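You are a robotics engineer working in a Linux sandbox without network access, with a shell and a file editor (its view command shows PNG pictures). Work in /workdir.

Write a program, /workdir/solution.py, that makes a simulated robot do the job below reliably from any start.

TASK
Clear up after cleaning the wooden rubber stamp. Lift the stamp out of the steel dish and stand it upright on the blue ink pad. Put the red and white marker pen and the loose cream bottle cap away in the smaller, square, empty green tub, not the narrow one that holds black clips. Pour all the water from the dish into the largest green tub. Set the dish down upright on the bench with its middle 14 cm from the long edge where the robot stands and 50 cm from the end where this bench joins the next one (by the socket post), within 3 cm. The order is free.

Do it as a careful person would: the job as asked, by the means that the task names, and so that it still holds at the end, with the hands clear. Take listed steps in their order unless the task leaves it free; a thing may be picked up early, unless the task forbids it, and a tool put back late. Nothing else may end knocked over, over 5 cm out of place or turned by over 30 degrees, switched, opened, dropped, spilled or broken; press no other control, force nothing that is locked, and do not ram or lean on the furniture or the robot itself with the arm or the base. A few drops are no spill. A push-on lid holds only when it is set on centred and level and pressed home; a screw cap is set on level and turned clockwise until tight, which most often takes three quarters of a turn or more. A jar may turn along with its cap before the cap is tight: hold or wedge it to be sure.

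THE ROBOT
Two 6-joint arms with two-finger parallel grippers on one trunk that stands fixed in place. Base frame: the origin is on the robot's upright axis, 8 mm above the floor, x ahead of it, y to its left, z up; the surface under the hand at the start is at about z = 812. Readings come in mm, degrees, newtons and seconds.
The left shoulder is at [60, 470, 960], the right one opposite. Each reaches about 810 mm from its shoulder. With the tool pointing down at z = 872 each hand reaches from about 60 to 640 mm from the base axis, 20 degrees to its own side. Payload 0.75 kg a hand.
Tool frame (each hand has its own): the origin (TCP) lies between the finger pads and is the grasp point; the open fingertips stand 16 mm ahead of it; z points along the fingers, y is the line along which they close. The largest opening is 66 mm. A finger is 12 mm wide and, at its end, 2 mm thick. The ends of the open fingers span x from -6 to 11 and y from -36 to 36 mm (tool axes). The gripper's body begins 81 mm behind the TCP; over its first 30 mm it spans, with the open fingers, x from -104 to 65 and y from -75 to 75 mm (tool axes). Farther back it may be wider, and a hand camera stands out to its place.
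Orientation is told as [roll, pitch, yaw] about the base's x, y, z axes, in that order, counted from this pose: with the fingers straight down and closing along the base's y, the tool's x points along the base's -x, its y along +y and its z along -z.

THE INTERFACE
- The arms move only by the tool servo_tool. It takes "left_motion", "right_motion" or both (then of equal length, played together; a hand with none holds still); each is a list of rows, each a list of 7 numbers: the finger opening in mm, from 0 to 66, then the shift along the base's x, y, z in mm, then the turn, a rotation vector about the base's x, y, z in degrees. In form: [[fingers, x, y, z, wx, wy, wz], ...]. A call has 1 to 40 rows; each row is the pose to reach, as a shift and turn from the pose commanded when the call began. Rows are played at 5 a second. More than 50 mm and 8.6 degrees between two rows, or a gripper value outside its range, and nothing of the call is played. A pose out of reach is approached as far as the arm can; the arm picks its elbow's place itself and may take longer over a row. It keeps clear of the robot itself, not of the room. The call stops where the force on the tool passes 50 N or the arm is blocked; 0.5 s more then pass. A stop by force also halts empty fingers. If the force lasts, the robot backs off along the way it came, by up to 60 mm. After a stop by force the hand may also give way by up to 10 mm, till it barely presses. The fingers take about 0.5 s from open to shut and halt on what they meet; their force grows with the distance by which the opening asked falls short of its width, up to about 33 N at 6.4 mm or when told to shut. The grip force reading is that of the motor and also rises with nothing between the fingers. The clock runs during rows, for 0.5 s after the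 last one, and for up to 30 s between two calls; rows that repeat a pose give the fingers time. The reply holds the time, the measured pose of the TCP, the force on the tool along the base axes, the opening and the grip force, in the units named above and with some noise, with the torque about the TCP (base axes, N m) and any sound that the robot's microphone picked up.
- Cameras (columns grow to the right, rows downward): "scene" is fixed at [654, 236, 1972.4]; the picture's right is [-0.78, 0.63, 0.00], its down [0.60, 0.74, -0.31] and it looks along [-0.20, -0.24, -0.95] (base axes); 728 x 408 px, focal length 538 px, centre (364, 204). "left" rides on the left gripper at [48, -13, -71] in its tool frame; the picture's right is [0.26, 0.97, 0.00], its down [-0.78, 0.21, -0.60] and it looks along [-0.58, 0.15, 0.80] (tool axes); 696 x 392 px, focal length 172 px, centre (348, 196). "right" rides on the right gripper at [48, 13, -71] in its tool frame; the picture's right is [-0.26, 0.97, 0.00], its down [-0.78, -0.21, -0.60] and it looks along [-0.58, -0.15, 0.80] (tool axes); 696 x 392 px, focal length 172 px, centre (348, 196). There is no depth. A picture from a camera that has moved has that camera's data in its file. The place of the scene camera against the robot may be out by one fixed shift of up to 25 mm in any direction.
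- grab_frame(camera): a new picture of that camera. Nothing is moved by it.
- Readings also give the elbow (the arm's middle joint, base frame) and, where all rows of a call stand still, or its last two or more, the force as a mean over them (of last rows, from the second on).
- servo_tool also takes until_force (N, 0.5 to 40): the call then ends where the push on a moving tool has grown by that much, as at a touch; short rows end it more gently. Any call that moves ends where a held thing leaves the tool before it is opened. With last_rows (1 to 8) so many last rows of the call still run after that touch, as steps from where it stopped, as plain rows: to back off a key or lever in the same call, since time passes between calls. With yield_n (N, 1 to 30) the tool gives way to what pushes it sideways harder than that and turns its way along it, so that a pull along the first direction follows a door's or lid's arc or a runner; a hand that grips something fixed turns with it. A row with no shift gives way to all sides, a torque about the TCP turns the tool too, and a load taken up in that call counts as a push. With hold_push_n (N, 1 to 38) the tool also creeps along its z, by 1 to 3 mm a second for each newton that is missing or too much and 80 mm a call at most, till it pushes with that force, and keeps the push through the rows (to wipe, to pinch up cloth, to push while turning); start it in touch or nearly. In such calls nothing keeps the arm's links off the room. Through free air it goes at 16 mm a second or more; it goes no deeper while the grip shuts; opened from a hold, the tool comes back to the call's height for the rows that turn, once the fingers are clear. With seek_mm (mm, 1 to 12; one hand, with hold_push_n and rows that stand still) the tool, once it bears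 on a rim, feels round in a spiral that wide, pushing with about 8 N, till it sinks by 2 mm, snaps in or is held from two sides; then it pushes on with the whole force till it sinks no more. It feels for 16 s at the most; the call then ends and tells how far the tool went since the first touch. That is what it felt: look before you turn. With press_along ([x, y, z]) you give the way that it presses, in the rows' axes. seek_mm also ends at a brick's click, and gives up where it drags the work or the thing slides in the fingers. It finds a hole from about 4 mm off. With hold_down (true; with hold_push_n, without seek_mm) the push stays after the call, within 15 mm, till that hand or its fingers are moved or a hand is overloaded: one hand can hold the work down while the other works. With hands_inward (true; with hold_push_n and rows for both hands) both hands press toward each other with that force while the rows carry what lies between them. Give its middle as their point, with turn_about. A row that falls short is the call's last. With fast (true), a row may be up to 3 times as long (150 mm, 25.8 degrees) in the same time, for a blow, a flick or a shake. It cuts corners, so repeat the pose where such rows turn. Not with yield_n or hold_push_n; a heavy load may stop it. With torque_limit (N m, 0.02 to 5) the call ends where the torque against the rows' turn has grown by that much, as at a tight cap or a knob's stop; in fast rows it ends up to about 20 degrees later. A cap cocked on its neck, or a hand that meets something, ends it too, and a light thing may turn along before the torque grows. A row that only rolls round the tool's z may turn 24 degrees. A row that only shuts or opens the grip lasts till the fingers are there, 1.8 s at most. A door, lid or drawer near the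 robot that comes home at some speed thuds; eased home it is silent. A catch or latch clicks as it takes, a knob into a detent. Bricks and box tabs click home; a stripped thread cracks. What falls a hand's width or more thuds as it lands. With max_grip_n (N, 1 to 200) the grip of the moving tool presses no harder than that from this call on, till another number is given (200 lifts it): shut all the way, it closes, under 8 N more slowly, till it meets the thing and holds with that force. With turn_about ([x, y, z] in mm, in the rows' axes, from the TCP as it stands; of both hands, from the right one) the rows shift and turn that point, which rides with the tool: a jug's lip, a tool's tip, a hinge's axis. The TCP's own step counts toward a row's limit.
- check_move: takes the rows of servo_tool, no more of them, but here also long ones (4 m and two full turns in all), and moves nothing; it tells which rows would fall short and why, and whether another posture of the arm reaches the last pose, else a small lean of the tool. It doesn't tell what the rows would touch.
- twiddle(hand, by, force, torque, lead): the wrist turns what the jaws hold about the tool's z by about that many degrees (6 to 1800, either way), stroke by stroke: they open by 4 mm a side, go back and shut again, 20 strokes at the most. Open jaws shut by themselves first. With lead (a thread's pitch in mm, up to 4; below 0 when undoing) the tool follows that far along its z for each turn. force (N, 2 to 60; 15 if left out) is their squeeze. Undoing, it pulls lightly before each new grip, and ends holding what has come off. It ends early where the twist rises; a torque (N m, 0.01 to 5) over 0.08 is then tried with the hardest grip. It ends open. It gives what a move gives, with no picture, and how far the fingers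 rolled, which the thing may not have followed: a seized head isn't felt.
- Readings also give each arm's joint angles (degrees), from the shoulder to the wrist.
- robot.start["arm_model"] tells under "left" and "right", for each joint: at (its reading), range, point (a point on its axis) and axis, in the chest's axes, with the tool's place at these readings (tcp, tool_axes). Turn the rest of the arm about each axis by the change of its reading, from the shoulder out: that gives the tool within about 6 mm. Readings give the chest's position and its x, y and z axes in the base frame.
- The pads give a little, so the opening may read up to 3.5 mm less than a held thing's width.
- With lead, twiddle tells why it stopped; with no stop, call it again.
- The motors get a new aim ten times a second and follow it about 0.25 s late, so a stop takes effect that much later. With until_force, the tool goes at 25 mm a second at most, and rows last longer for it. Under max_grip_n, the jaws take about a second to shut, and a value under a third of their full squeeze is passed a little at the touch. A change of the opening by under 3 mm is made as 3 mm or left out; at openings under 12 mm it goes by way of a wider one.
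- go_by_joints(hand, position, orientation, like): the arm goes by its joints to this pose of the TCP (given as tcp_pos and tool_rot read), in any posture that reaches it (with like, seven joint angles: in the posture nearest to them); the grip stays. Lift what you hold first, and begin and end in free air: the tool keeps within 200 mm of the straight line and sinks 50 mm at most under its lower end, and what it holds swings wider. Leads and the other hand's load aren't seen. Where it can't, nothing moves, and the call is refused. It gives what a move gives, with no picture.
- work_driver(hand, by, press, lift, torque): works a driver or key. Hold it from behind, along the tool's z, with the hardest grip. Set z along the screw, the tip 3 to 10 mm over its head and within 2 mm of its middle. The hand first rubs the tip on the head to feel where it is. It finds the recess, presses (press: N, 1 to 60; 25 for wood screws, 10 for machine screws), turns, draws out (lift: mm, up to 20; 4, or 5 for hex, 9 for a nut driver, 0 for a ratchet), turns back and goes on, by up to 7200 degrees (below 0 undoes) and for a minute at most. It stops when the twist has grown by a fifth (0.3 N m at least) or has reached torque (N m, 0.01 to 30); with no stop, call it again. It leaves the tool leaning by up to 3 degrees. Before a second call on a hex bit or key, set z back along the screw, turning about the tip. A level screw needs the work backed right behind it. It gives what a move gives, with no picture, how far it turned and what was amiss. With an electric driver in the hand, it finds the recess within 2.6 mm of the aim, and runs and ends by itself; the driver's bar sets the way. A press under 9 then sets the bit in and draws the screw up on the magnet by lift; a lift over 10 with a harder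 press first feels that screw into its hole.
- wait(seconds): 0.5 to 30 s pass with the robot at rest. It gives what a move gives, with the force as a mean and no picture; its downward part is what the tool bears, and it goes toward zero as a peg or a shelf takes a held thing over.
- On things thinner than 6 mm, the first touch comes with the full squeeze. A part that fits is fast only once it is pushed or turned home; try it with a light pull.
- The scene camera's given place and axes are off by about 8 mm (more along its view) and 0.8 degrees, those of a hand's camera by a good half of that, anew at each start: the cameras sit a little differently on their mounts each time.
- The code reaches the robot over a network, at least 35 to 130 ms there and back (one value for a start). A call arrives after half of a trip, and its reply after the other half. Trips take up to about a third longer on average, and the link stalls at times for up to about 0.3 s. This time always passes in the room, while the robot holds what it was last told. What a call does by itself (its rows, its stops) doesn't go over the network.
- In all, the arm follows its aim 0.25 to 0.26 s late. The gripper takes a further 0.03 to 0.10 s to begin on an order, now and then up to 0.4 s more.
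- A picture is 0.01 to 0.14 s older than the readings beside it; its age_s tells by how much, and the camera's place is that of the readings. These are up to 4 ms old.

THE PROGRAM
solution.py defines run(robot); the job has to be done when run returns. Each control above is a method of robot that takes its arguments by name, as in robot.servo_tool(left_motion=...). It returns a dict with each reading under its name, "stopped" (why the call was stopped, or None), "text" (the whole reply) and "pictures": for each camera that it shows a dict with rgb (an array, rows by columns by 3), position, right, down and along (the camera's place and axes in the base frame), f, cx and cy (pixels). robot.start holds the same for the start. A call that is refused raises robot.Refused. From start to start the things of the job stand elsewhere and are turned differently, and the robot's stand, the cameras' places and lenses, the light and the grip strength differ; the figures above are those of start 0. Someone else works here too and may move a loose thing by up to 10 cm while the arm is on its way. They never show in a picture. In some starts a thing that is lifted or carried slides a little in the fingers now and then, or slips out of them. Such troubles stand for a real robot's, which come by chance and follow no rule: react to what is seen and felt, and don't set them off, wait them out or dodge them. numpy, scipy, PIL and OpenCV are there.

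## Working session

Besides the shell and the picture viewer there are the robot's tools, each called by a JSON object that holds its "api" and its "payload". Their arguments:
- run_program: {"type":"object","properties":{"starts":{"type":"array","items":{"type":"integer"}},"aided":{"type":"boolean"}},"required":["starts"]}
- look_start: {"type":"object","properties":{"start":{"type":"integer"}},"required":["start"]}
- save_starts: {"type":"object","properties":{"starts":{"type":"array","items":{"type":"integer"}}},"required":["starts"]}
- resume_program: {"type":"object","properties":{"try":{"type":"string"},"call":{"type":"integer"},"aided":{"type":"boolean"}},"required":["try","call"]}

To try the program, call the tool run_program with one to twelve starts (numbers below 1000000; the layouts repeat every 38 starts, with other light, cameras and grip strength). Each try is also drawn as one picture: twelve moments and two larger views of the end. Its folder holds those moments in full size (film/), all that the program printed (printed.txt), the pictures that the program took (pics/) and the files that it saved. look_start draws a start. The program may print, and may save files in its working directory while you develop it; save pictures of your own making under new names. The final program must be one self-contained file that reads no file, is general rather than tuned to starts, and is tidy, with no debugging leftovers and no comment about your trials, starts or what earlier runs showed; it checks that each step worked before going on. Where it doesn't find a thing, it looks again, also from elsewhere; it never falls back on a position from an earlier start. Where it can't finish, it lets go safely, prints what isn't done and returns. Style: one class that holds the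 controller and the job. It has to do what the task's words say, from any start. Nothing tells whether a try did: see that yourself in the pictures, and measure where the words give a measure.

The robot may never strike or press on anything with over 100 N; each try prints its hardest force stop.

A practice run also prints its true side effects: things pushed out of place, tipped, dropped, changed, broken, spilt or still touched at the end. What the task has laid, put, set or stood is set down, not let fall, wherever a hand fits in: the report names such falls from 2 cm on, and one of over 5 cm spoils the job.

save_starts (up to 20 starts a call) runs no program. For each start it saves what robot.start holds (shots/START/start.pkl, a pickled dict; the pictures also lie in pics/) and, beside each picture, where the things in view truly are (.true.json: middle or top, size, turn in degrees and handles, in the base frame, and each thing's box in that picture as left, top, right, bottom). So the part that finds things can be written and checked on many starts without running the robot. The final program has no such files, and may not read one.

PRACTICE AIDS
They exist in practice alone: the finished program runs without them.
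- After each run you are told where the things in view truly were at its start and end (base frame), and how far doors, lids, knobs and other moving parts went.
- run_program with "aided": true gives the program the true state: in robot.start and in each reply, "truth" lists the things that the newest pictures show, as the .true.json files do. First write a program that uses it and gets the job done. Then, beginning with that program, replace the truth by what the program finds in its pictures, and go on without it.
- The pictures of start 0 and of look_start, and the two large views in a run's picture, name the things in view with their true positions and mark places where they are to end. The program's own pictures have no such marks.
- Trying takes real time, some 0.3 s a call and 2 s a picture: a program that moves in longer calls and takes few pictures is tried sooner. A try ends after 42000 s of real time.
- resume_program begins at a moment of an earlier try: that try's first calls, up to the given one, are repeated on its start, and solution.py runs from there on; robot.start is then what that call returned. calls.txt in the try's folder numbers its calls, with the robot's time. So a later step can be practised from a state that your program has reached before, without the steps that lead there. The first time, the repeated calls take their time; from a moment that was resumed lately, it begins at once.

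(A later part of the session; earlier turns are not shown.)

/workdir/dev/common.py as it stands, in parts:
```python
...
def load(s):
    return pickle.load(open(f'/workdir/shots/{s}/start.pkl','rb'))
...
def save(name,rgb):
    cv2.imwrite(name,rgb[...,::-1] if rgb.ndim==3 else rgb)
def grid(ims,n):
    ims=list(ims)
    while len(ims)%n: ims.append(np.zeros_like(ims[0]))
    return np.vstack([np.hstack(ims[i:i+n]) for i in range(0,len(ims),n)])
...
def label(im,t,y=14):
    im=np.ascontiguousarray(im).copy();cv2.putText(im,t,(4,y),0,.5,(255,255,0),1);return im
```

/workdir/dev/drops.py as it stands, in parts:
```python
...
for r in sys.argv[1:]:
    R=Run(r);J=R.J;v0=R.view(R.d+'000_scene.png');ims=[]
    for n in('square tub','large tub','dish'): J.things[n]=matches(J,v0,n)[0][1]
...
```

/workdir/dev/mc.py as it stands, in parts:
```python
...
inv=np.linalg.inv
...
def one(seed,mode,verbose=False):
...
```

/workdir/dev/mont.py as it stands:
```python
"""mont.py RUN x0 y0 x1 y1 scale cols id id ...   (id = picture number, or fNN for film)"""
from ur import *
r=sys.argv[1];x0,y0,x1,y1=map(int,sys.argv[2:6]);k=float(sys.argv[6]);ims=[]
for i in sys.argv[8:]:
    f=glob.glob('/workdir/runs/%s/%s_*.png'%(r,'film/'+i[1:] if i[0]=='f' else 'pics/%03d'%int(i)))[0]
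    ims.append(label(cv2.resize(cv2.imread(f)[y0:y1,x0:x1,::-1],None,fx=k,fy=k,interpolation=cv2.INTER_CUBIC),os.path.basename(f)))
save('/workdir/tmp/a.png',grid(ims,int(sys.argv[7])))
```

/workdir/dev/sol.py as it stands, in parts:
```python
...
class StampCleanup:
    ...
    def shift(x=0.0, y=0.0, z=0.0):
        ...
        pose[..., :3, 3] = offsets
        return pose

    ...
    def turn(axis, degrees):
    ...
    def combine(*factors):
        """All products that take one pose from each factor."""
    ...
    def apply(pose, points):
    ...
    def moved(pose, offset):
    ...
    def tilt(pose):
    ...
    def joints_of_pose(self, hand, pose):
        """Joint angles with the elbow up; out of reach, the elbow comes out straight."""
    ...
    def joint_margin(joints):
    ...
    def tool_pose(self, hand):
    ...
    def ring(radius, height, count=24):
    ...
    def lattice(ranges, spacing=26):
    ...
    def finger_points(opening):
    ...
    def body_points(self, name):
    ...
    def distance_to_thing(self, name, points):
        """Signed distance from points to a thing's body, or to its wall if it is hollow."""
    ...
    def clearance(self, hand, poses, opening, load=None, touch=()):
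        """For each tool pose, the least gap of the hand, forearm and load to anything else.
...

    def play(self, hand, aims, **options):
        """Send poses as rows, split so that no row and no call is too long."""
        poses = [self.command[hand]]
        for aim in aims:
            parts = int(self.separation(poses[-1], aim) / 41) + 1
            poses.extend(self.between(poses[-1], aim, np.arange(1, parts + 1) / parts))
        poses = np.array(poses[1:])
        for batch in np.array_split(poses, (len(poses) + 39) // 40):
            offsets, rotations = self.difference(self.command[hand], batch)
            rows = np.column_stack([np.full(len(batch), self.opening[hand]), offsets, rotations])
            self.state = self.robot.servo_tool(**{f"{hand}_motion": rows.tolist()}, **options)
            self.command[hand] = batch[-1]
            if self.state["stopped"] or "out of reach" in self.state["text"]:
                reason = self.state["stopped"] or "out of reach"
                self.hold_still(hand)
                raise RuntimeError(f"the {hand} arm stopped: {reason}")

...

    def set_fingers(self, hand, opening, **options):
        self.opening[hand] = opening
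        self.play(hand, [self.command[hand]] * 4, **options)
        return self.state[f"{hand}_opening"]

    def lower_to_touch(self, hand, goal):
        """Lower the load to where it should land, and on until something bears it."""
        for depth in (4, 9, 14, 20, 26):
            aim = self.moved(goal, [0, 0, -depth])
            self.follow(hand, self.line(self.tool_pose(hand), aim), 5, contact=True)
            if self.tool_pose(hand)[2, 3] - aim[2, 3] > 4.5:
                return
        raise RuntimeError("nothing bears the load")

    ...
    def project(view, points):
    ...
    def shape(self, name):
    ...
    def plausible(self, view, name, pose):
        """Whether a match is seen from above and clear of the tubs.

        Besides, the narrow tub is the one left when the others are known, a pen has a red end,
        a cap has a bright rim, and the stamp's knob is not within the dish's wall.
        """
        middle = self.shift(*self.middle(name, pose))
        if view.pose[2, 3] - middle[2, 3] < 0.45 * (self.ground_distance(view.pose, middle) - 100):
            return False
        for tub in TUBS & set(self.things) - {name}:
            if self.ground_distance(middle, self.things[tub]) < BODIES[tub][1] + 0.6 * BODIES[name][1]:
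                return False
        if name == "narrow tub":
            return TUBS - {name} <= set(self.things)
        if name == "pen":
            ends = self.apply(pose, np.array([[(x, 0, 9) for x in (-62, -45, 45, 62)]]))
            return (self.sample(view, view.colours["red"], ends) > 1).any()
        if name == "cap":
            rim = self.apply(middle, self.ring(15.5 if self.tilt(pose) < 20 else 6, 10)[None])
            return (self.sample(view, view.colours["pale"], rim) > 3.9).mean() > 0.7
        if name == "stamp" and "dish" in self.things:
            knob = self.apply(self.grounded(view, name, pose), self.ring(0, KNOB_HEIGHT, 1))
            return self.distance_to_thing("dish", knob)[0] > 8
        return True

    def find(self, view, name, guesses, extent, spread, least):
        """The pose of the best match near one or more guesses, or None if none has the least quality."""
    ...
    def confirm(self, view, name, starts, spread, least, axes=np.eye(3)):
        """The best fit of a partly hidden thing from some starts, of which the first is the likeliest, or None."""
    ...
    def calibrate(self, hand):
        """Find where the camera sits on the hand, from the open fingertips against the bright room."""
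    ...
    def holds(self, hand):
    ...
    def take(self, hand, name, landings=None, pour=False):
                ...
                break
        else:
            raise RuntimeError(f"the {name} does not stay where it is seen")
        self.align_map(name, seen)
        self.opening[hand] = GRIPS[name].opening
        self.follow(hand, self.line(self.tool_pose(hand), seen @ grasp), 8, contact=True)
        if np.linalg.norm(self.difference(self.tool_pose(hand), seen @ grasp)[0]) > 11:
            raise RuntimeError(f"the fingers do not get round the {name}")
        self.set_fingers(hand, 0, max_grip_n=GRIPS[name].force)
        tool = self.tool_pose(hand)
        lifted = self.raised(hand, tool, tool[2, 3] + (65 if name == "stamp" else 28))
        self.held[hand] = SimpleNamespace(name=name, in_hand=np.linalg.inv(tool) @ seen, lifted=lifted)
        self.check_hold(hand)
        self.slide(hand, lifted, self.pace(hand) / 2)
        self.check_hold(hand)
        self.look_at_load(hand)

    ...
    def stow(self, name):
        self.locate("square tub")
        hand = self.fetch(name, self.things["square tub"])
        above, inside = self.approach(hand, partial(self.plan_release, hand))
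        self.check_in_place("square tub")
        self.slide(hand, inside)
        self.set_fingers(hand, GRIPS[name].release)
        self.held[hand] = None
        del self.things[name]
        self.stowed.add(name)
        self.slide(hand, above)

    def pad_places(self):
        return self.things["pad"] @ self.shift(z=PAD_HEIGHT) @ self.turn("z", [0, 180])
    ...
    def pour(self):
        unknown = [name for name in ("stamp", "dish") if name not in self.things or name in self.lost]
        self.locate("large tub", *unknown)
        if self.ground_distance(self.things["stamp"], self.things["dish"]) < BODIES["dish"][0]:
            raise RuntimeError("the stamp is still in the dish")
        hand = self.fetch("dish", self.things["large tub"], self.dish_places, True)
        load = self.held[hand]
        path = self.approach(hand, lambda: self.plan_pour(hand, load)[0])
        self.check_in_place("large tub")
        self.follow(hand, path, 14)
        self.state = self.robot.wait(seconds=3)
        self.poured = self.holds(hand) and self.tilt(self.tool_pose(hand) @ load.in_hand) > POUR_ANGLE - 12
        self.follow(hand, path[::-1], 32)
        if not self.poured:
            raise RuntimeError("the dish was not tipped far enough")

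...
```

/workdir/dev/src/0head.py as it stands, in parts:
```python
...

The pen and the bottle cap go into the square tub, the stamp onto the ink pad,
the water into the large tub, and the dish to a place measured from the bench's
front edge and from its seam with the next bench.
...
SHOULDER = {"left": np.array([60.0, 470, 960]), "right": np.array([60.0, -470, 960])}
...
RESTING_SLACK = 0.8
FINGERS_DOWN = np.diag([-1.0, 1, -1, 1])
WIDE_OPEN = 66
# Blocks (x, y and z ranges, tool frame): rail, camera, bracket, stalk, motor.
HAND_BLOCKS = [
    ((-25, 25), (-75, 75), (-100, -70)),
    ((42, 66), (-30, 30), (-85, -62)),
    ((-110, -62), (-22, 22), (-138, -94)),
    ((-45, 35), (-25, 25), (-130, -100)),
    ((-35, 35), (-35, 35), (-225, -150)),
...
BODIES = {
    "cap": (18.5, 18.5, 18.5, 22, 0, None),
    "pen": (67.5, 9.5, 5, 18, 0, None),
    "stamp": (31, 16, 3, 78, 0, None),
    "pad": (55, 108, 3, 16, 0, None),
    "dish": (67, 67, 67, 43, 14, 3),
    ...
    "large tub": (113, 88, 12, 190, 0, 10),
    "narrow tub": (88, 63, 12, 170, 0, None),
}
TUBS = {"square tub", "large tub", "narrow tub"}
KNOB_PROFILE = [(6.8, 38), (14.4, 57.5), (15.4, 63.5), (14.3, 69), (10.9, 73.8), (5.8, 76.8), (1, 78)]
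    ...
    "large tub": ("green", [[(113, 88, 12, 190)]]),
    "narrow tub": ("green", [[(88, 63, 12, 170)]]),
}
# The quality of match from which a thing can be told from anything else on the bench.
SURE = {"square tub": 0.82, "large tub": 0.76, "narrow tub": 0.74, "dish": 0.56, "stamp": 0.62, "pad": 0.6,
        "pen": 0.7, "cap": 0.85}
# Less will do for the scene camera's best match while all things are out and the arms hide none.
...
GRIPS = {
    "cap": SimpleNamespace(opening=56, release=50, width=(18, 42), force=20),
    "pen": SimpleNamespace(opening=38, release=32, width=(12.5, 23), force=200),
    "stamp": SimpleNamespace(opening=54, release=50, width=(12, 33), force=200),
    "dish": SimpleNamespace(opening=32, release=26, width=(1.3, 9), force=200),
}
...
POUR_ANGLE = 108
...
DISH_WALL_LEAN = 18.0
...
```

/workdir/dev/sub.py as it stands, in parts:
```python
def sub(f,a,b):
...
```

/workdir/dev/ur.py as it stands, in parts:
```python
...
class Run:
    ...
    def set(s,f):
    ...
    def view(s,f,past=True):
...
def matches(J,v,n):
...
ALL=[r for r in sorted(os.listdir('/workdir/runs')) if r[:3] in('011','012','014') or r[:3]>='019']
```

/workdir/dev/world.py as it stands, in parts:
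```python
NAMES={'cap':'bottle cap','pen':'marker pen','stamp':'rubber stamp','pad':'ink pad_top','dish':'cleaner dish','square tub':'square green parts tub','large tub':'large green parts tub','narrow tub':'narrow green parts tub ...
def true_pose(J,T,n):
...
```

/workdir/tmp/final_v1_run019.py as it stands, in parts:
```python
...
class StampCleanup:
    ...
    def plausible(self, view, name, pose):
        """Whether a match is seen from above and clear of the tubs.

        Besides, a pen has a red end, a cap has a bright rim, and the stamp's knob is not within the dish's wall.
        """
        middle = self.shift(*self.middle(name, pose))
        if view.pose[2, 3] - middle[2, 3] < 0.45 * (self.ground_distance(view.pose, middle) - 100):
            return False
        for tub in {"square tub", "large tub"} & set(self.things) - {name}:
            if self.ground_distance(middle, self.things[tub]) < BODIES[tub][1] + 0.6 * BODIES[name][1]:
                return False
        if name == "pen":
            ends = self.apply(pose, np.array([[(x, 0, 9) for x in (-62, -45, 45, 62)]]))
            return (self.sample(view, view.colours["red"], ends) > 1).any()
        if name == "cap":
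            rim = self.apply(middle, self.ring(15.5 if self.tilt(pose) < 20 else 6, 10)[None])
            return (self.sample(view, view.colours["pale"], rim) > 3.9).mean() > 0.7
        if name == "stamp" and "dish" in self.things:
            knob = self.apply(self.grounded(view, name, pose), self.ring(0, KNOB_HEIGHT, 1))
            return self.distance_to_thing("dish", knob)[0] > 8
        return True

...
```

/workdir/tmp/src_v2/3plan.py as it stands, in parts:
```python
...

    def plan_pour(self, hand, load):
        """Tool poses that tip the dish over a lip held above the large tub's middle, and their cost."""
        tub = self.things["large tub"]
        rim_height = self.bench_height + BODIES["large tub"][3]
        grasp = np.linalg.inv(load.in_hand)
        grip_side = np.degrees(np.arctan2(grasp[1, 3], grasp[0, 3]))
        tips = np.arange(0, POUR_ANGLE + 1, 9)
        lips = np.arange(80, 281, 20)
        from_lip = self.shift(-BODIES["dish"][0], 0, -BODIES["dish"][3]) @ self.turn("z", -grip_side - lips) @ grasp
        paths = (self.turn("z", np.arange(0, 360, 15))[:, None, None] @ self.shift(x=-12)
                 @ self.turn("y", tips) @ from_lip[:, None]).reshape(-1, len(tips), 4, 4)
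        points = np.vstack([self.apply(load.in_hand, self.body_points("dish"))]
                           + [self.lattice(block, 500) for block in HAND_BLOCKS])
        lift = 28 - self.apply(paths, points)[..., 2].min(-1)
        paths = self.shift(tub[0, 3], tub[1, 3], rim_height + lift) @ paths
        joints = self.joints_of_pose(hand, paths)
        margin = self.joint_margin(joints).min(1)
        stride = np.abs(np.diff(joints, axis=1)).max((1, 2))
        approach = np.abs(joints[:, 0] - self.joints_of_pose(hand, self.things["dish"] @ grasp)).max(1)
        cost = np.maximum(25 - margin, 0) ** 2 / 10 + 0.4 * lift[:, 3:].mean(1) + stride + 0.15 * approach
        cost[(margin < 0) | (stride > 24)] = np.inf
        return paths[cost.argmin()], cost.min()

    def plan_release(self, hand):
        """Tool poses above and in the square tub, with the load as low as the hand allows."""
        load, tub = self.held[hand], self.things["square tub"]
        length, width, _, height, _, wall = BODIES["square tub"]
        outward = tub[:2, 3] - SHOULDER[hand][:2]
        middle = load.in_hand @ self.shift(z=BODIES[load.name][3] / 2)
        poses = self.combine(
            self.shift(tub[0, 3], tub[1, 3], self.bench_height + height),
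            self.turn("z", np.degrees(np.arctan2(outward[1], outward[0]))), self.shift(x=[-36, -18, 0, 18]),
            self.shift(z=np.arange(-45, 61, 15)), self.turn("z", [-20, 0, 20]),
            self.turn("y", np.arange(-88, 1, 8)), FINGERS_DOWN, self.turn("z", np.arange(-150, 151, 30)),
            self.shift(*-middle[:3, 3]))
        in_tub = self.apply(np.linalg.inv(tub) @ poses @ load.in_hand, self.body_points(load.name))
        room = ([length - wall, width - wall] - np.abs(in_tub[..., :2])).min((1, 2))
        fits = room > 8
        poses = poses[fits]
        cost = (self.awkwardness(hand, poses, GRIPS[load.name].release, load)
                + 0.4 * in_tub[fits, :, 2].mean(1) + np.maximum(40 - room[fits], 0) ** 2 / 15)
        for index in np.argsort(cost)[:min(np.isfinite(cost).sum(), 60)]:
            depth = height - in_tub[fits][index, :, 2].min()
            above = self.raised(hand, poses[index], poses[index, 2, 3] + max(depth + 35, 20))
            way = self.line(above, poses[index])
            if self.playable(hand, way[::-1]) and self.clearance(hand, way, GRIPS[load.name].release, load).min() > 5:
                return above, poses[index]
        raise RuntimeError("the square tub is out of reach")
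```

View /workdir/tmp/a.png

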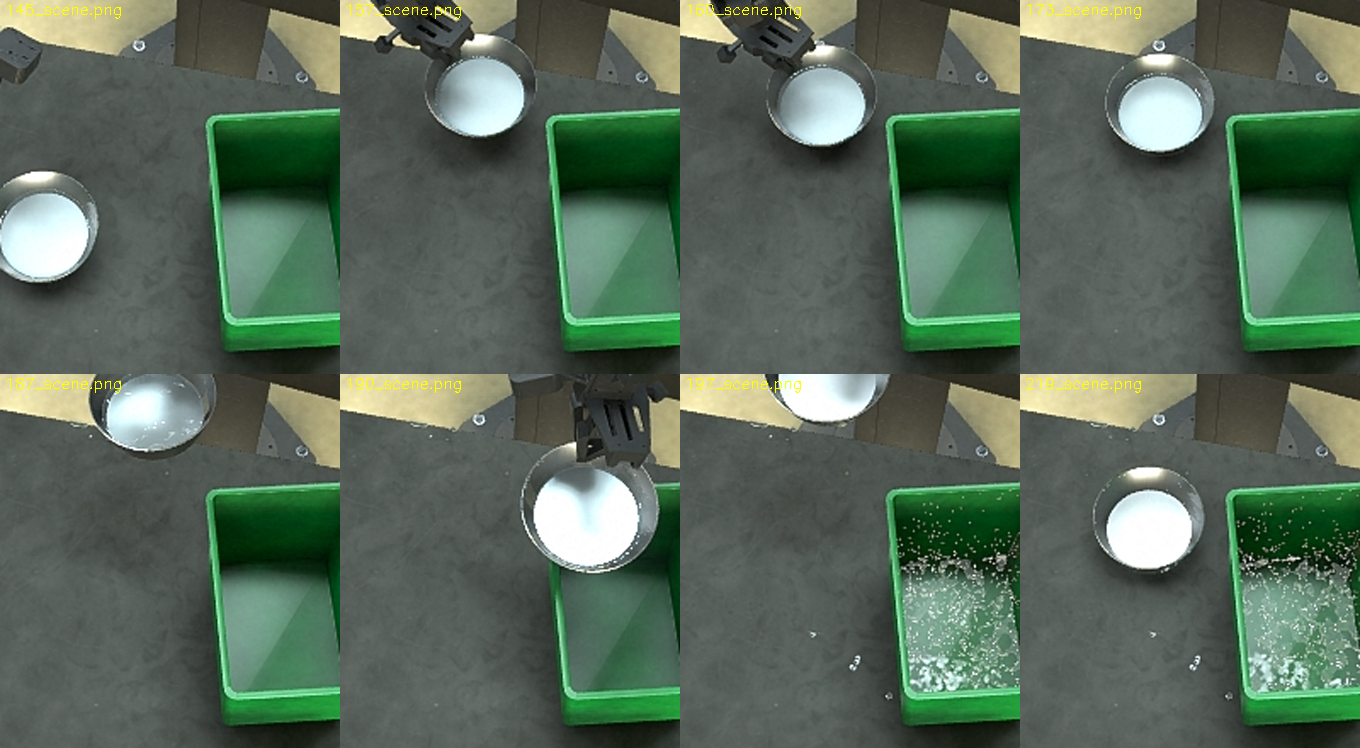

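```bash
cd /workdir/dev; python3 - <<'EOF'
from ur import *
ims=[]
for r,ids in(('024_start153',(154,180,184)),('024_start1036',(128,132,154))):
    for i in ids:
        f=glob.glob('/workdir/runs/%s/pics/%03d_*.png'%(r,i))[0];ims.append(label(cv2.imread(f)[:330,120:570,::-1].copy(),r[9:]+' '+os.path.basename(f)))
save('/workdir/tmp/b.png',grid(ims,3))
EOF
cat > u11.py <<'EOF'
from ur import *
# dish grips: tool pose after lift, dish seen in hand
for r in [r for r in ALL if r[:3]>='019'][int(sys.argv[1])::2]:
    R=Run(r);J=R.J
    for i in(0,5): J.mount_error[R.set(R.F[i])]=np.eye(4);J.calibrate(R.set(R.F[i]))
    F=R.F
    for i in range(12,len(F)-3):
        if all('left' in f for f in F[i:i+3]) and 'scene' in F[i-1] and 'scene' in F[i+3]:
            v=R.view(F[i+1],False);T=J.tool_pose('left');ahead=T[:3,3]+32*T[:3,2];d=T[:3,2]*[1,1,0]
            p0=J.find(v,'dish',[J.shift(*ahead[:2],z) for z in(805,820,835)],90,'near',.5)
            if p0 is None: print(r,'none');continue
            v=R.view(F[i+2],False);T=J.tool_pose('left');g=J.moved(p0,[0,0,28]);p=J.confirm(v,'dish',T@J.turn('y',[0,-25,25])@np.linalg.inv(T)@g,'gripped',.3,T[:3,:3])
            G=np.linalg.inv(p)@T;G0=np.linalg.inv(g)@T
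            print(r[4:],F[i+2][-12:-9],'tcp',T[:3,3].round().astype(int),'q',J.joints_of_pose('left',T).round().astype(int),'r,z %.0f %.0f (planned %.0f %.0f)'%(np.hypot(*G[:2,3]),G[2,3],np.hypot(*G0[:2,3]),G0[2,3]),'tilt %.1f'%J.tilt(p),'rot',(T[:3,:3].T@np.degrees(np.cross(g[:3,2],p[:3,2]))).round().astype(int),'xz %.2f'%T[2,0],flush=True)
EOF
(python3 u11.py 0 >/tmp/a.txt 2>&1 & python3 u11.py 1 > /tmp/b.txt 2>&1; wait); sort /tmp/a.txt /tmp/b.txt | tr -s ' '
```

```text
 'at least two-dimensional' % a.ndim)
 'at least two-dimensional' % a.ndim)
 ~~~~~~~~~~~~~^^^
 ~~~~~~~~~~~~~^^^
 G=np.linalg.inv(p)@T;G0=np.linalg.inv(g)@T
 G=np.linalg.inv(p)@T;G0=np.linalg.inv(g)@T
 ^^^^
 ^^^^
 _assert_stacked_square(a)
 _assert_stacked_square(a)
 m, n = a.shape[-2:]
 m, n = a.shape[-2:]
 raise LinAlgError('%d-dimensional array given. Array must be '
 raise LinAlgError('%d-dimensional array given. Array must be '
 ~~~~~~~~~~~~~~~~~~~~~~^^^
 ~~~~~~~~~~~~~~~~~~~~~~^^^
 File "/workdir/dev/u11.py", line 13, in <module>
 File "/workdir/dev/u11.py", line 13, in <module>
During handling of the above exception, another exception occurred:
During handling of the above exception, another exception occurred:
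Traceback (most recent call last):
Traceback (most recent call last):
Traceback (most recent call last):
Traceback (most recent call last):
ValueError: not enough values to unpack (expected 2, got 0)
ValueError: not enough values to unpack (expected 2, got 0)
numpy.linalg.LinAlgError: 0-dimensional array given. Array must be at least two-dimensional
numpy.linalg.LinAlgError: 0-dimensional array given. Array must be at least two-dimensional
start138 137 tcp [479 45 866] q [ 47 44 61 -4 59 -51] r,z 64 31 (planned 64 20) tilt 6.6 rot [-6 -3 0] xz -0.12
start142 136 tcp [468 1 874] q [ 49 43 63 1 49 -53] r,z 82 14 (planned 82 18) tilt 4.3 rot [ 1 -1 -1] xz -0.26
```

View /workdir/tmp/b.png

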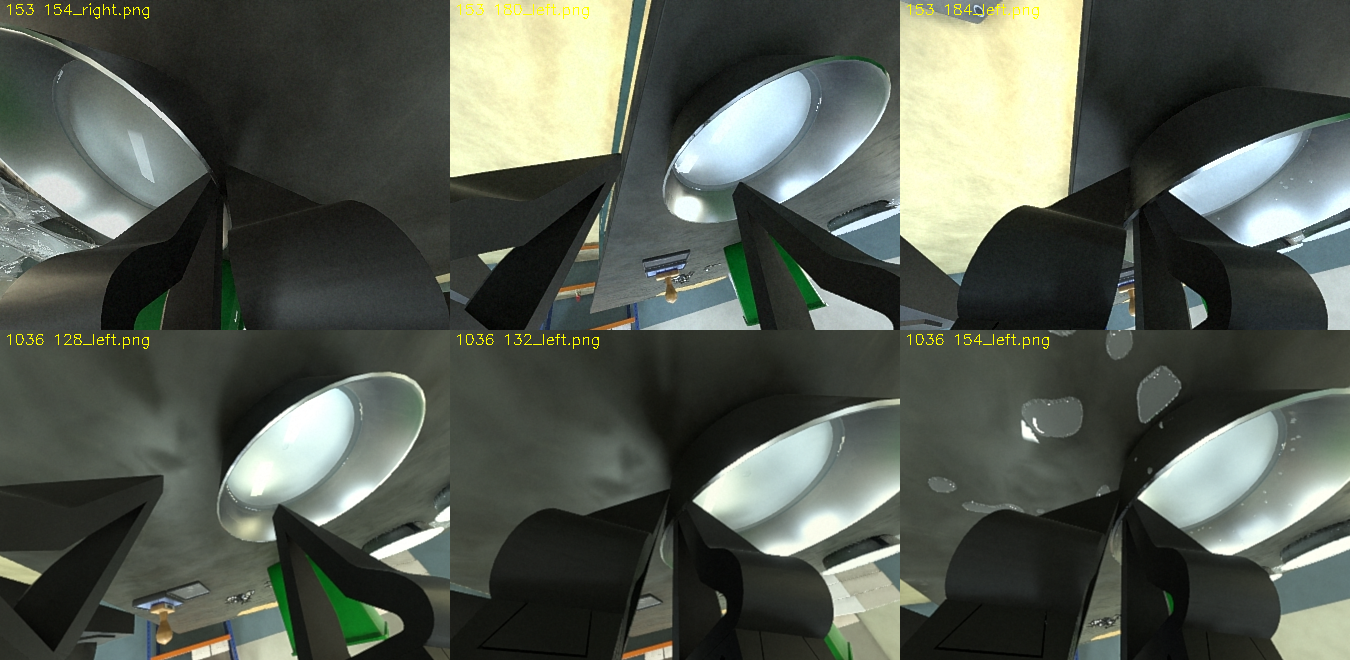

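```bash
cd /workdir/dev
python3 - <<'EOF'
from ur import *
import re
o=[]
for f in sorted(glob.glob('/workdir/runs/01[1-6]*/notes.txt')):
    L=open(f).read().splitlines();k=[i for i,l in enumerate(L) if 'load dish' in l]
    if k: o.append(f.split('/')[-2][9:]+': '+re.sub(r'\s+',' ',L[k[0]].split('dish')[1][5:]))
print('; '.join(o))
ims=[]
for d in sorted(glob.glob('/workdir/runs/0*')):
    try: w=[float(l.split()[1]) for l in open(d+'/calls.txt') if 'wait' in l]
    except Exception: continue
    if len(w)!=1 or not os.path.exists(d+'/pics/000_left.json'): continue
    end=w[0]-(3.6 if '/024' in d else 2.6)
    for f in glob.glob(d+'/film/*.png'):
        t=float(f.split('_')[-1][:-5])
        if -6<t-end<.5:
            R=Run(os.path.basename(d));J=R.J;v=R.view(R.d+'000_scene.png');J.things['square tub']=matches(J,v,'square tub')[0][1];P=matches(J,v,'large tub')[0][1]
            p=J.project(v,J.apply(P,np.vstack(J.shape('large tub').parts)));c=(p.min(0)+p.max(0))/2;q=(p.max(0)-p.min(0)).max()*.8;W=330;k=W/(2*q);o=c-q;im=cv2.imread(f)[...,::-1];im=cv2.resize(im,v.raw.shape[1::-1])
            ims.append((t-end,label(cv2.warpAffine(im,np.array([[k,0,-o[0]*k],[0,k,-o[1]*k]]),(W,W),flags=cv2.INTER_CUBIC),'%s %.1f'%(d[14:],t-end))))
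print(len(ims));save('/workdir/tmp/a.png',grid([i for t,i in sorted(ims,key=lambda a:a[0])][:12],4))
EOF
```

```text
39:  3.8 [ 1 -2 0 0 0 0] [0 3 1] tilt 1/2; 50:  3.6 [0 1 0 0 0 1] [ 0 8 -4] tilt 1/3; 51:  3.5 [-3 1 3 -1 1 1] [ 0 -2 -1] tilt 1/2; 52:  2.3 [ 7 0 -2 -1 -3 0] [ -2 -14 4] tilt 1/3; 63:  3.0 [ 2 -2 0 0 0 -1] [-3 -6 6] tilt 2/2; 53:  2.3 [-1 0 2 -2 0 0] [ 6 6 -4] tilt 0/3; 54:  2.6 [-5 -1 1 -3 -1 0] [ 1 -3 2] tilt 1/4; 55:  3.1 [-2 1 1 -2 0 0] [-1 -1 2] tilt 1/2; 56:  2.2 [ 4 0 0 -1 -2 0] [ 2 8 -4] tilt 1/3; 65:  2.4 [-3 0 4 -3 -1 0] [ -4 -13 4] tilt 2/4; 56:  2.2 [ 3 0 0 -2 -1 0] [ 2 8 -2] tilt 1/2; 88:  2.5 [-2 0 0 -1 0 0] [-3 9 -3] tilt 1/3; 57:  3.8 [ 3 1 -1 0 0 0] [ 3 10 3] tilt 2/6; 58:  6.6 [-3 1 -2 3 0 -1] [ 3 -9 -3] tilt 3/6; 59:  2.4 [-3 -2 -1 -2 -1 -1] [ 4 10 -6] tilt 2/4; 60:  2.8 [-4 -2 0 -3 0 0] [2 0 4] tilt 4/5; 58:  2.4 [ 2 -3 5 -1 -2 -1] [ -7 -12 -4] tilt 8/3; 59:  2.4 [ 0 -1 6 0 1 0] [ 6 17 -8] tilt 4/0
16
```

View /workdir/tmp/a.png

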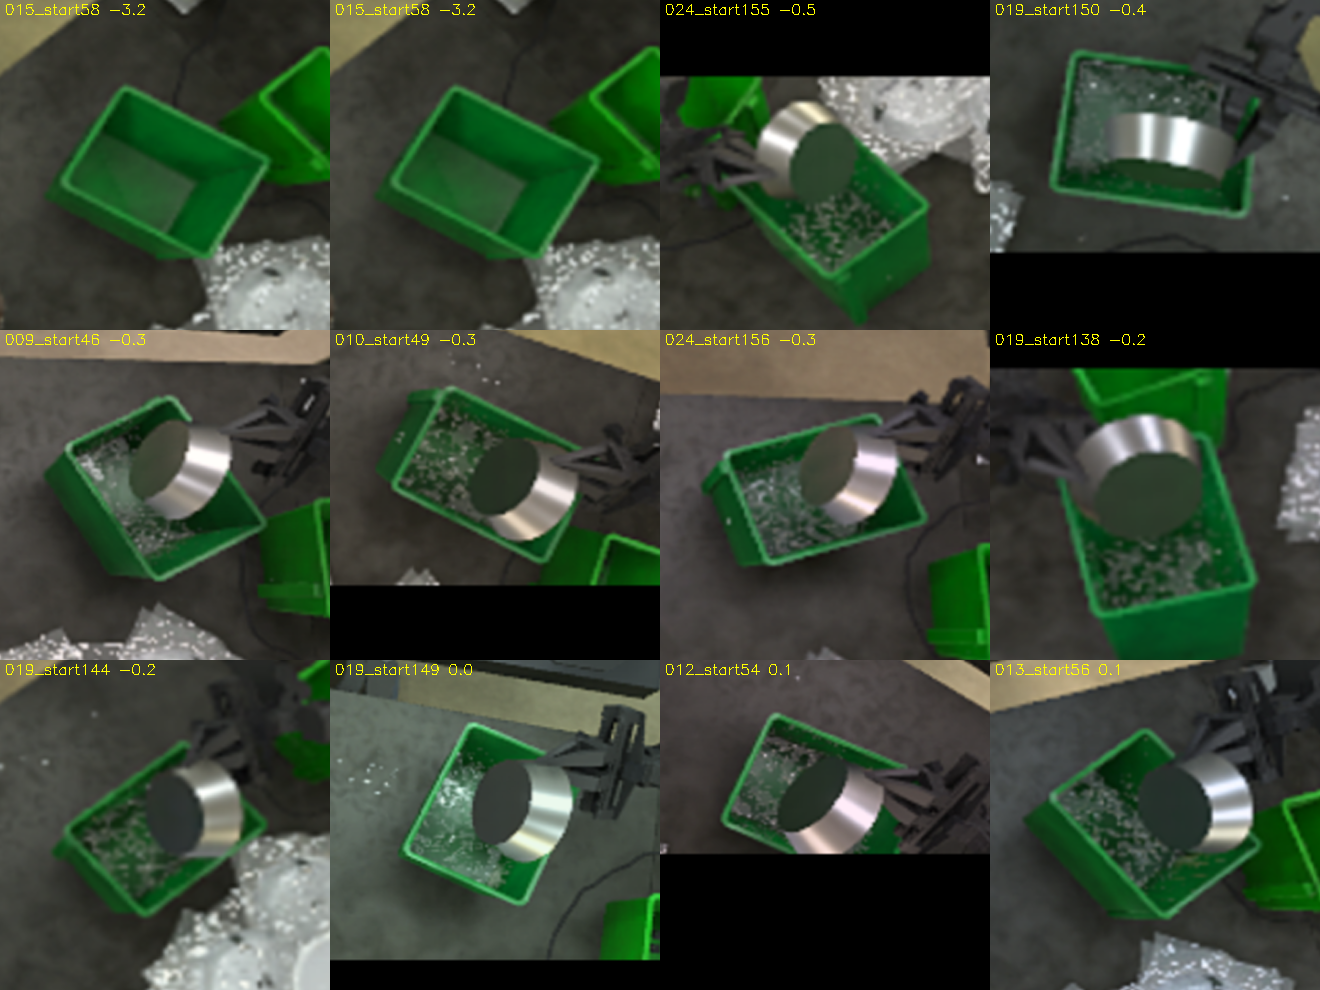

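```bash
cd /workdir/dev; cat plantest.py | head -14; cat > /tmp/e.py <<'EOF'
from sub import sub
# narrow tub out
sub(0,'''    "narrow tub": (88, 63, 12, 170, 0, None),
''','')
sub(0,'''    "narrow tub": ("green", [[(88, 63, 12, 170)]]),
''','')
sub(0,'''TUBS = {"square tub", "large tub", "narrow tub"}''','''TUBS = {"square tub", "large tub"}''')
sub(0,'''SURE = {"square tub": 0.82, "large tub": 0.76, "narrow tub": 0.74, "dish": 0.56, "stamp": 0.62, "pad": 0.6,
        "pen": 0.7, "cap": 0.85}''','''SURE = {"square tub": 0.82, "large tub": 0.76, "dish": 0.56, "stamp": 0.62, "pad": 0.6, "pen": 0.7, "cap": 0.85}''')
sub(4,'''        if name == "narrow tub":
            return TUBS - {name} <= set(self.things)
''','')
sub(4,'''        Besides, the narrow tub is the one left when the others are known, a pen has a red end,
        a cap has a bright rim, and the stamp's knob is not within the dish's wall.
''','''        Besides, a pen has a red end, a cap has a bright rim, and the stamp's knob is not within the dish's wall.
''')
# pour
s=open('src/3plan.py').read();a=s.index('    def plan_pour');b=s.index('    def plan_release')
s=s[:a]+'''    def plan_pour(self, hand, load):
        """Tool poses that tip the dish over the large tub's middle, and their cost.

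        The lip sinks as far into the tub as its wall allows, so that the water does not splash out.
        """
        mouth = self.moved(self.things["large tub"], [0, 0, BODIES["large tub"][3]])
        grasp = np.linalg.inv(load.in_hand)
        grip_side = np.degrees(np.arctan2(grasp[1, 3], grasp[0, 3]))
        tips = np.arange(0, POUR_ANGLE + 1, 9)
        lips = np.arange(80, 281, 20)
        from_lip = self.shift(-BODIES["dish"][0], 0, -BODIES["dish"][3]) @ self.turn("z", -grip_side - lips) @ grasp
        spouts = self.combine(mouth, self.turn("z", np.arange(0, 360, 15)), self.shift(x=[-8, 20]))
        paths = (spouts[:, None, None] @ self.turn("y", tips) @ from_lip[:, None]).reshape(-1, len(tips), 4, 4)
        paths = paths[np.argsort(self.joint_margin(self.joints_of_pose(hand, paths)).min(1))[-120:]]
        points = self.apply(paths, np.vstack([self.apply(load.in_hand, self.body_points("dish")), self.finger_points(0)]
                                             + [self.lattice(block, 45) for block in HAND_BLOCKS]))
        over_rim = points[..., 2] - mouth[2, 3]
        points[..., 2] = mouth[2, 3]
        beside_wall = self.distance_to_thing("large tub", points)
        lift = (26 - 3 * np.maximum(beside_wall - 16, 0) - over_rim).max(-1)
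        paths = self.shift(z=lift) @ paths
        joints = self.joints_of_pose(hand, paths)
        margin = self.joint_margin(joints).min(1)
        stride = np.abs(np.diff(joints, axis=1)).max((1, 2))
        approach = np.abs(joints[:, 0] - self.joints_of_pose(hand, self.things["dish"] @ grasp)).max(1)
        flowing = (tips > 35) & (tips < 90 - DISH_WALL_LEAN + 5)
        cost = np.maximum(25 - margin, 0) ** 2 / 10 + 80 + lift[:, flowing].mean(1) + stride + 0.15 * approach
        cost[(margin < 0) | (stride > 24)] = np.inf
        return paths[cost.argmin()], cost.min()

'''+s[b:]
open('src/3plan.py','w').write(s)
sub(6,'self.follow(hand, path, 14)','self.follow(hand, path, 6)')
# release
sub(3,'''        """Tool poses above and in the square tub, with the load as low as the hand allows."""''',
'''        """Tool poses above and in the square tub: the load as low as may be, and no finger under it."""''')
sub(3,'''        fits = room > 8
''','''        fits = (room > 8) & (np.abs(poses[:, 2, 1]) < 0.45)
''')
sub(6,'''        self.set_fingers(hand, GRIPS[name].release)
        self.held[hand] = None
''','''        self.set_fingers(hand, GRIPS[name].release)
        self.set_fingers(hand, 0)
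        if self.holds(hand):
            raise RuntimeError(f"the {name} does not leave the fingers")
        self.opening[hand] = GRIPS[name].release
        self.held[hand] = None
''')
# gentle closing
sub(2,'''    def play(self, hand, aims, **options):''','''    def play(self, hand, aims, openings=None, **options):''')
sub(2,'''            rows = np.column_stack([np.full(len(batch), self.opening[hand]), offsets, rotations])
''','''            rows = np.column_stack([openings or [self.opening[hand]] * len(batch), offsets, rotations])
''')
sub(2,'''    def set_fingers(self, hand, opening, **options):
        self.opening[hand] = opening
        self.play(hand, [self.command[hand]] * 4, **options)
        return self.state[f"{hand}_opening"]
''','''    def set_fingers(self, hand, opening, gently=False, **options):
        steps = max(int(abs(opening - self.opening[hand]) / FINGER_STEP), 1) if gently else 1
        openings = list(np.linspace(self.opening[hand], opening, steps + 1)[1:]) + [opening] * 3
        self.opening[hand] = opening
        self.play(hand, [self.command[hand]] * len(openings), openings, **options)
''')
sub(0,'WIDE_OPEN = 66\n','WIDE_OPEN, FINGER_STEP = 66, 3.5\n')
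sub(6,'self.set_fingers(hand, 0, max_grip_n=GRIPS[name].force)','self.set_fingers(hand, 0, gently=name == "dish", max_grip_n=GRIPS[name].force)')
# landing bias
sub(0,'FINGERS_DOWN = ','''# How much farther from the shoulder a load lands than it is aimed.
OVERREACH = 5.0
FINGERS_DOWN = ''')
sub(2,'''        for depth in (4, 9, 14, 20, 26):
            aim = self.moved(goal, [0, 0, -depth])
''','''        inward = SHOULDER[hand][:2] - goal[:2, 3]
        for depth in (4, 9, 14, 20, 26):
            aim = self.moved(goal, np.append(OVERREACH * inward / np.linalg.norm(inward), -depth))
''')
EOF
PYTHONPATH=. python3 /tmp/e.py; python3 build.py; sed -i "s/,'narrow tub':'narrow green parts tub'//" world.py
cat > mcp.py <<'EOF'
from mc import *
class S2(Sim):
    def plan_release(J,h):
        a,b=super().plan_release(h);l=J.held[h];J.o[l.name]='%.2f/%.0f'%(abs(b[2,1]),J.apply(b@l.in_hand,J.body_points(l.name))[:,2].min()-J.bench_height);return a,b
    def follow(J,h,p,v,contact=False):
        if v==6:
            l=J.held[h];D=p@l.in_hand;z=J.apply(D,J.ring(67,43,72))[...,2].min(1)-J.bench_height-190
            J.o['pour']='%s m%.0f c%.0f'%(z[[0,4,5,6,8,12]].round().astype(int),J.joint_margin(J.joints_of_pose(h,p)).min(),J.clearance(h,p,3,l).min())
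        super().follow(h,p,v,contact)
import mc;mc.Sim=S2
for seed in range(int(sys.argv[2]),int(sys.argv[3])):
    S2.o={};b=io.StringIO()
    with contextlib.redirect_stdout(b): one(seed,sys.argv[1])
    print(' '.join((b.getvalue().strip().replace('[] []','')[:200]+' '+' '.join(S2.o.values())).split()))
EOF
(timeout 550 python3 mcp.py plain 0 10 > /tmp/p.txt 2>&1 &  timeout 550 python3 mcp.py plain 10 20 > /tmp/m.txt 2>&1; wait); cat /tmp/p.txt /tmp/m.txt | tail -24
```

```text
from vt import *
import time
exec(open('world.py').read())
np.set_printoptions(linewidth=200,suppress=True)
def setup(s):
    J=mk(s);T=truth(s)
    o,R,z=bench(T);J.bench_height=z
    for n in NAMES:
        p=true_pose(J,T,n)
        if p is not None: J.things[n]=p
    J.corner=J.shift(*o,z)@J.turn('z',np.degrees(np.arctan2(R[1,0],R[0,0])))
    return J
def desc(J,h,P,n):
    return f"t{180-J.tilt(P):.0f}{'c' if P[2,0]<=0.01 else 'B'} m{J.joint_margin(J.joints_of_pose(h,P)):.0f} c{J.clearance(h,P[None],GRIPS[n].opening,touch=(n,'bench'))[0]:.0f} v{100*J.share_hidden(h,n,J.backed_off(P[None],CLOSE_LOOK))[0]:.0f}"
0 0 ok 180s/2 (16, 'put the cap ') 0.45/154 0.00/155 [ 69 -2 -9 -13 -17 9] m23 c21
1 1 ok 198s/3 (18, 'pour the wat') 0.45/154 0.41/179 [ 69 31 24 13 -16 4] m22 c19
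2 2 ok 180s/3 (18, 'put the cap ') 0.45/154 0.00/159 [ 69 -2 -8 -11 -16 17] m23 c20
3 3 ok 190s/3 (8, 'put the pen ') 0.37/132 0.28/120 [ 69 -2 -9 -13 -17 17] m22 c20
4 4 ok 186s/2 (16, 'put the cap ') 0.00/154 0.37/166 [ 69 -2 -9 -12 -17 17] m29 c20
5 5 ok 188s/3 (20, 'put the pen ') 0.37/89 0.37/168 [ 69 -2 -8 -12 -17 -4] m25 c20
6 6 ok 177s/3 (4, 'pour the wat') 0.00/154 0.20/134 [ 69 -2 -9 -13 -17 -12] m21 c19
7 7 ok 183s/2 (17, 'pour the wat') 0.41/123 0.20/134 [ 69 -2 -9 -12 -17 16] m30 c20
8 8 ok 176s/2 (19, 'put the cap ') 0.00/144 0.00/141 [ 69 28 17 6 -21 0] m31 c20
9 9 ok 169s/2 (12, 'put the cap ') 0.00/154 0.00/155 [ 69 16 -2 -17 -34 3] m32 c20
10 10 ok 170s/3 (16, 'put the pen ') 0.00/144 0.00/158 [ 69 22 9 -2 -36 -10] m24 c18
11 11 ok 179s/2 (19, 'stand the st') 0.00/154 0.00/158 [ 69 -2 -9 -13 -17 9] m21 c21
12 12 ok 184s/3 (10, 'pour the wat') 0.45/121 0.00/169 [ 69 17 4 -15 -46 0] m19 c13
13 13 ok 183s/3 (14, 'pour the wat') 0.41/143 0.07/107 [ 69 -2 -8 -12 -17 18] m22 c20
14 14 ok 185s/3 (14, 'set the dish') 0.00/154 0.14/119 [ 69 16 3 -16 -46 2] m25 c12
15 15 ok 180s/3 (19, 'stand the st') 0.00/154 0.14/119 [ 69 14 -3 -17 -48 -17] m27 c20
16 16 ok 182s/3 (19, 'put the cap ') 0.00/154 0.20/134 [ 69 -2 -7 -11 -16 19] m33 c20
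17 17 ok 180s/2 (13, 'set the dish') 0.41/143 0.00/157 [ 69 6 -4 -11 -7 60] m18 c20
18 18 ok 178s/2 (14, 'put the cap ') 0.45/154 0.00/143 [ 69 20 8 -5 -19 13] m33 c20
19 19 ok 181s/3 (11, 'pour the wat') 0.37/132 0.00/157 [ 69 16 3 -16 -46 2] m17 c12
```

```bash
cd /workdir; ls dev dev/src; wc -l dev/src/*
```

```text
dev:
aided.py
build.py
common.py
core0.py
drops.py
ends.py
exp.py
fault.py
final.py
grip.py
mc.py
mcd.py
mcp.py
mont.py
plantest.py
resume.py
show.py
sol.py
src
src_old
sub.py
t1.py
t10.py
t11.py
t12.py
t13.py
t14.py
t15.py
t16.py
t17.py
t18.py
t19.py
t2.py
t20.py
t21.py
t22.py
t23.py
t24.py
t25.py
t26.py
t27.py
t28.py
t29.py
t3.py
t30.py
t31.py
t32.py
t33.py
t34.py
t35.py
t36.py
t37.py
t38.py
t39.py
t4.py
t40.py
t41.py
t5.py
t6.py
t7.py
t8.py
t9.py
u1.py
u10.py
u11.py
u2.py
u3.py
u4.py
u5.py
u6.py
u7.py
u8.py
u9.py
ur.py
vt.py
world.py

dev/src:
0head.py
1geom.py
2motion.py
3plan.py
4vision.py
5track.py
6job.py
  139 dev/src/0head.py
  188 dev/src/1geom.py
  141 dev/src/2motion.py
  140 dev/src/3plan.py
  316 dev/src/4vision.py
  117 dev/src/5track.py
  299 dev/src/6job.py
 1340 total
```

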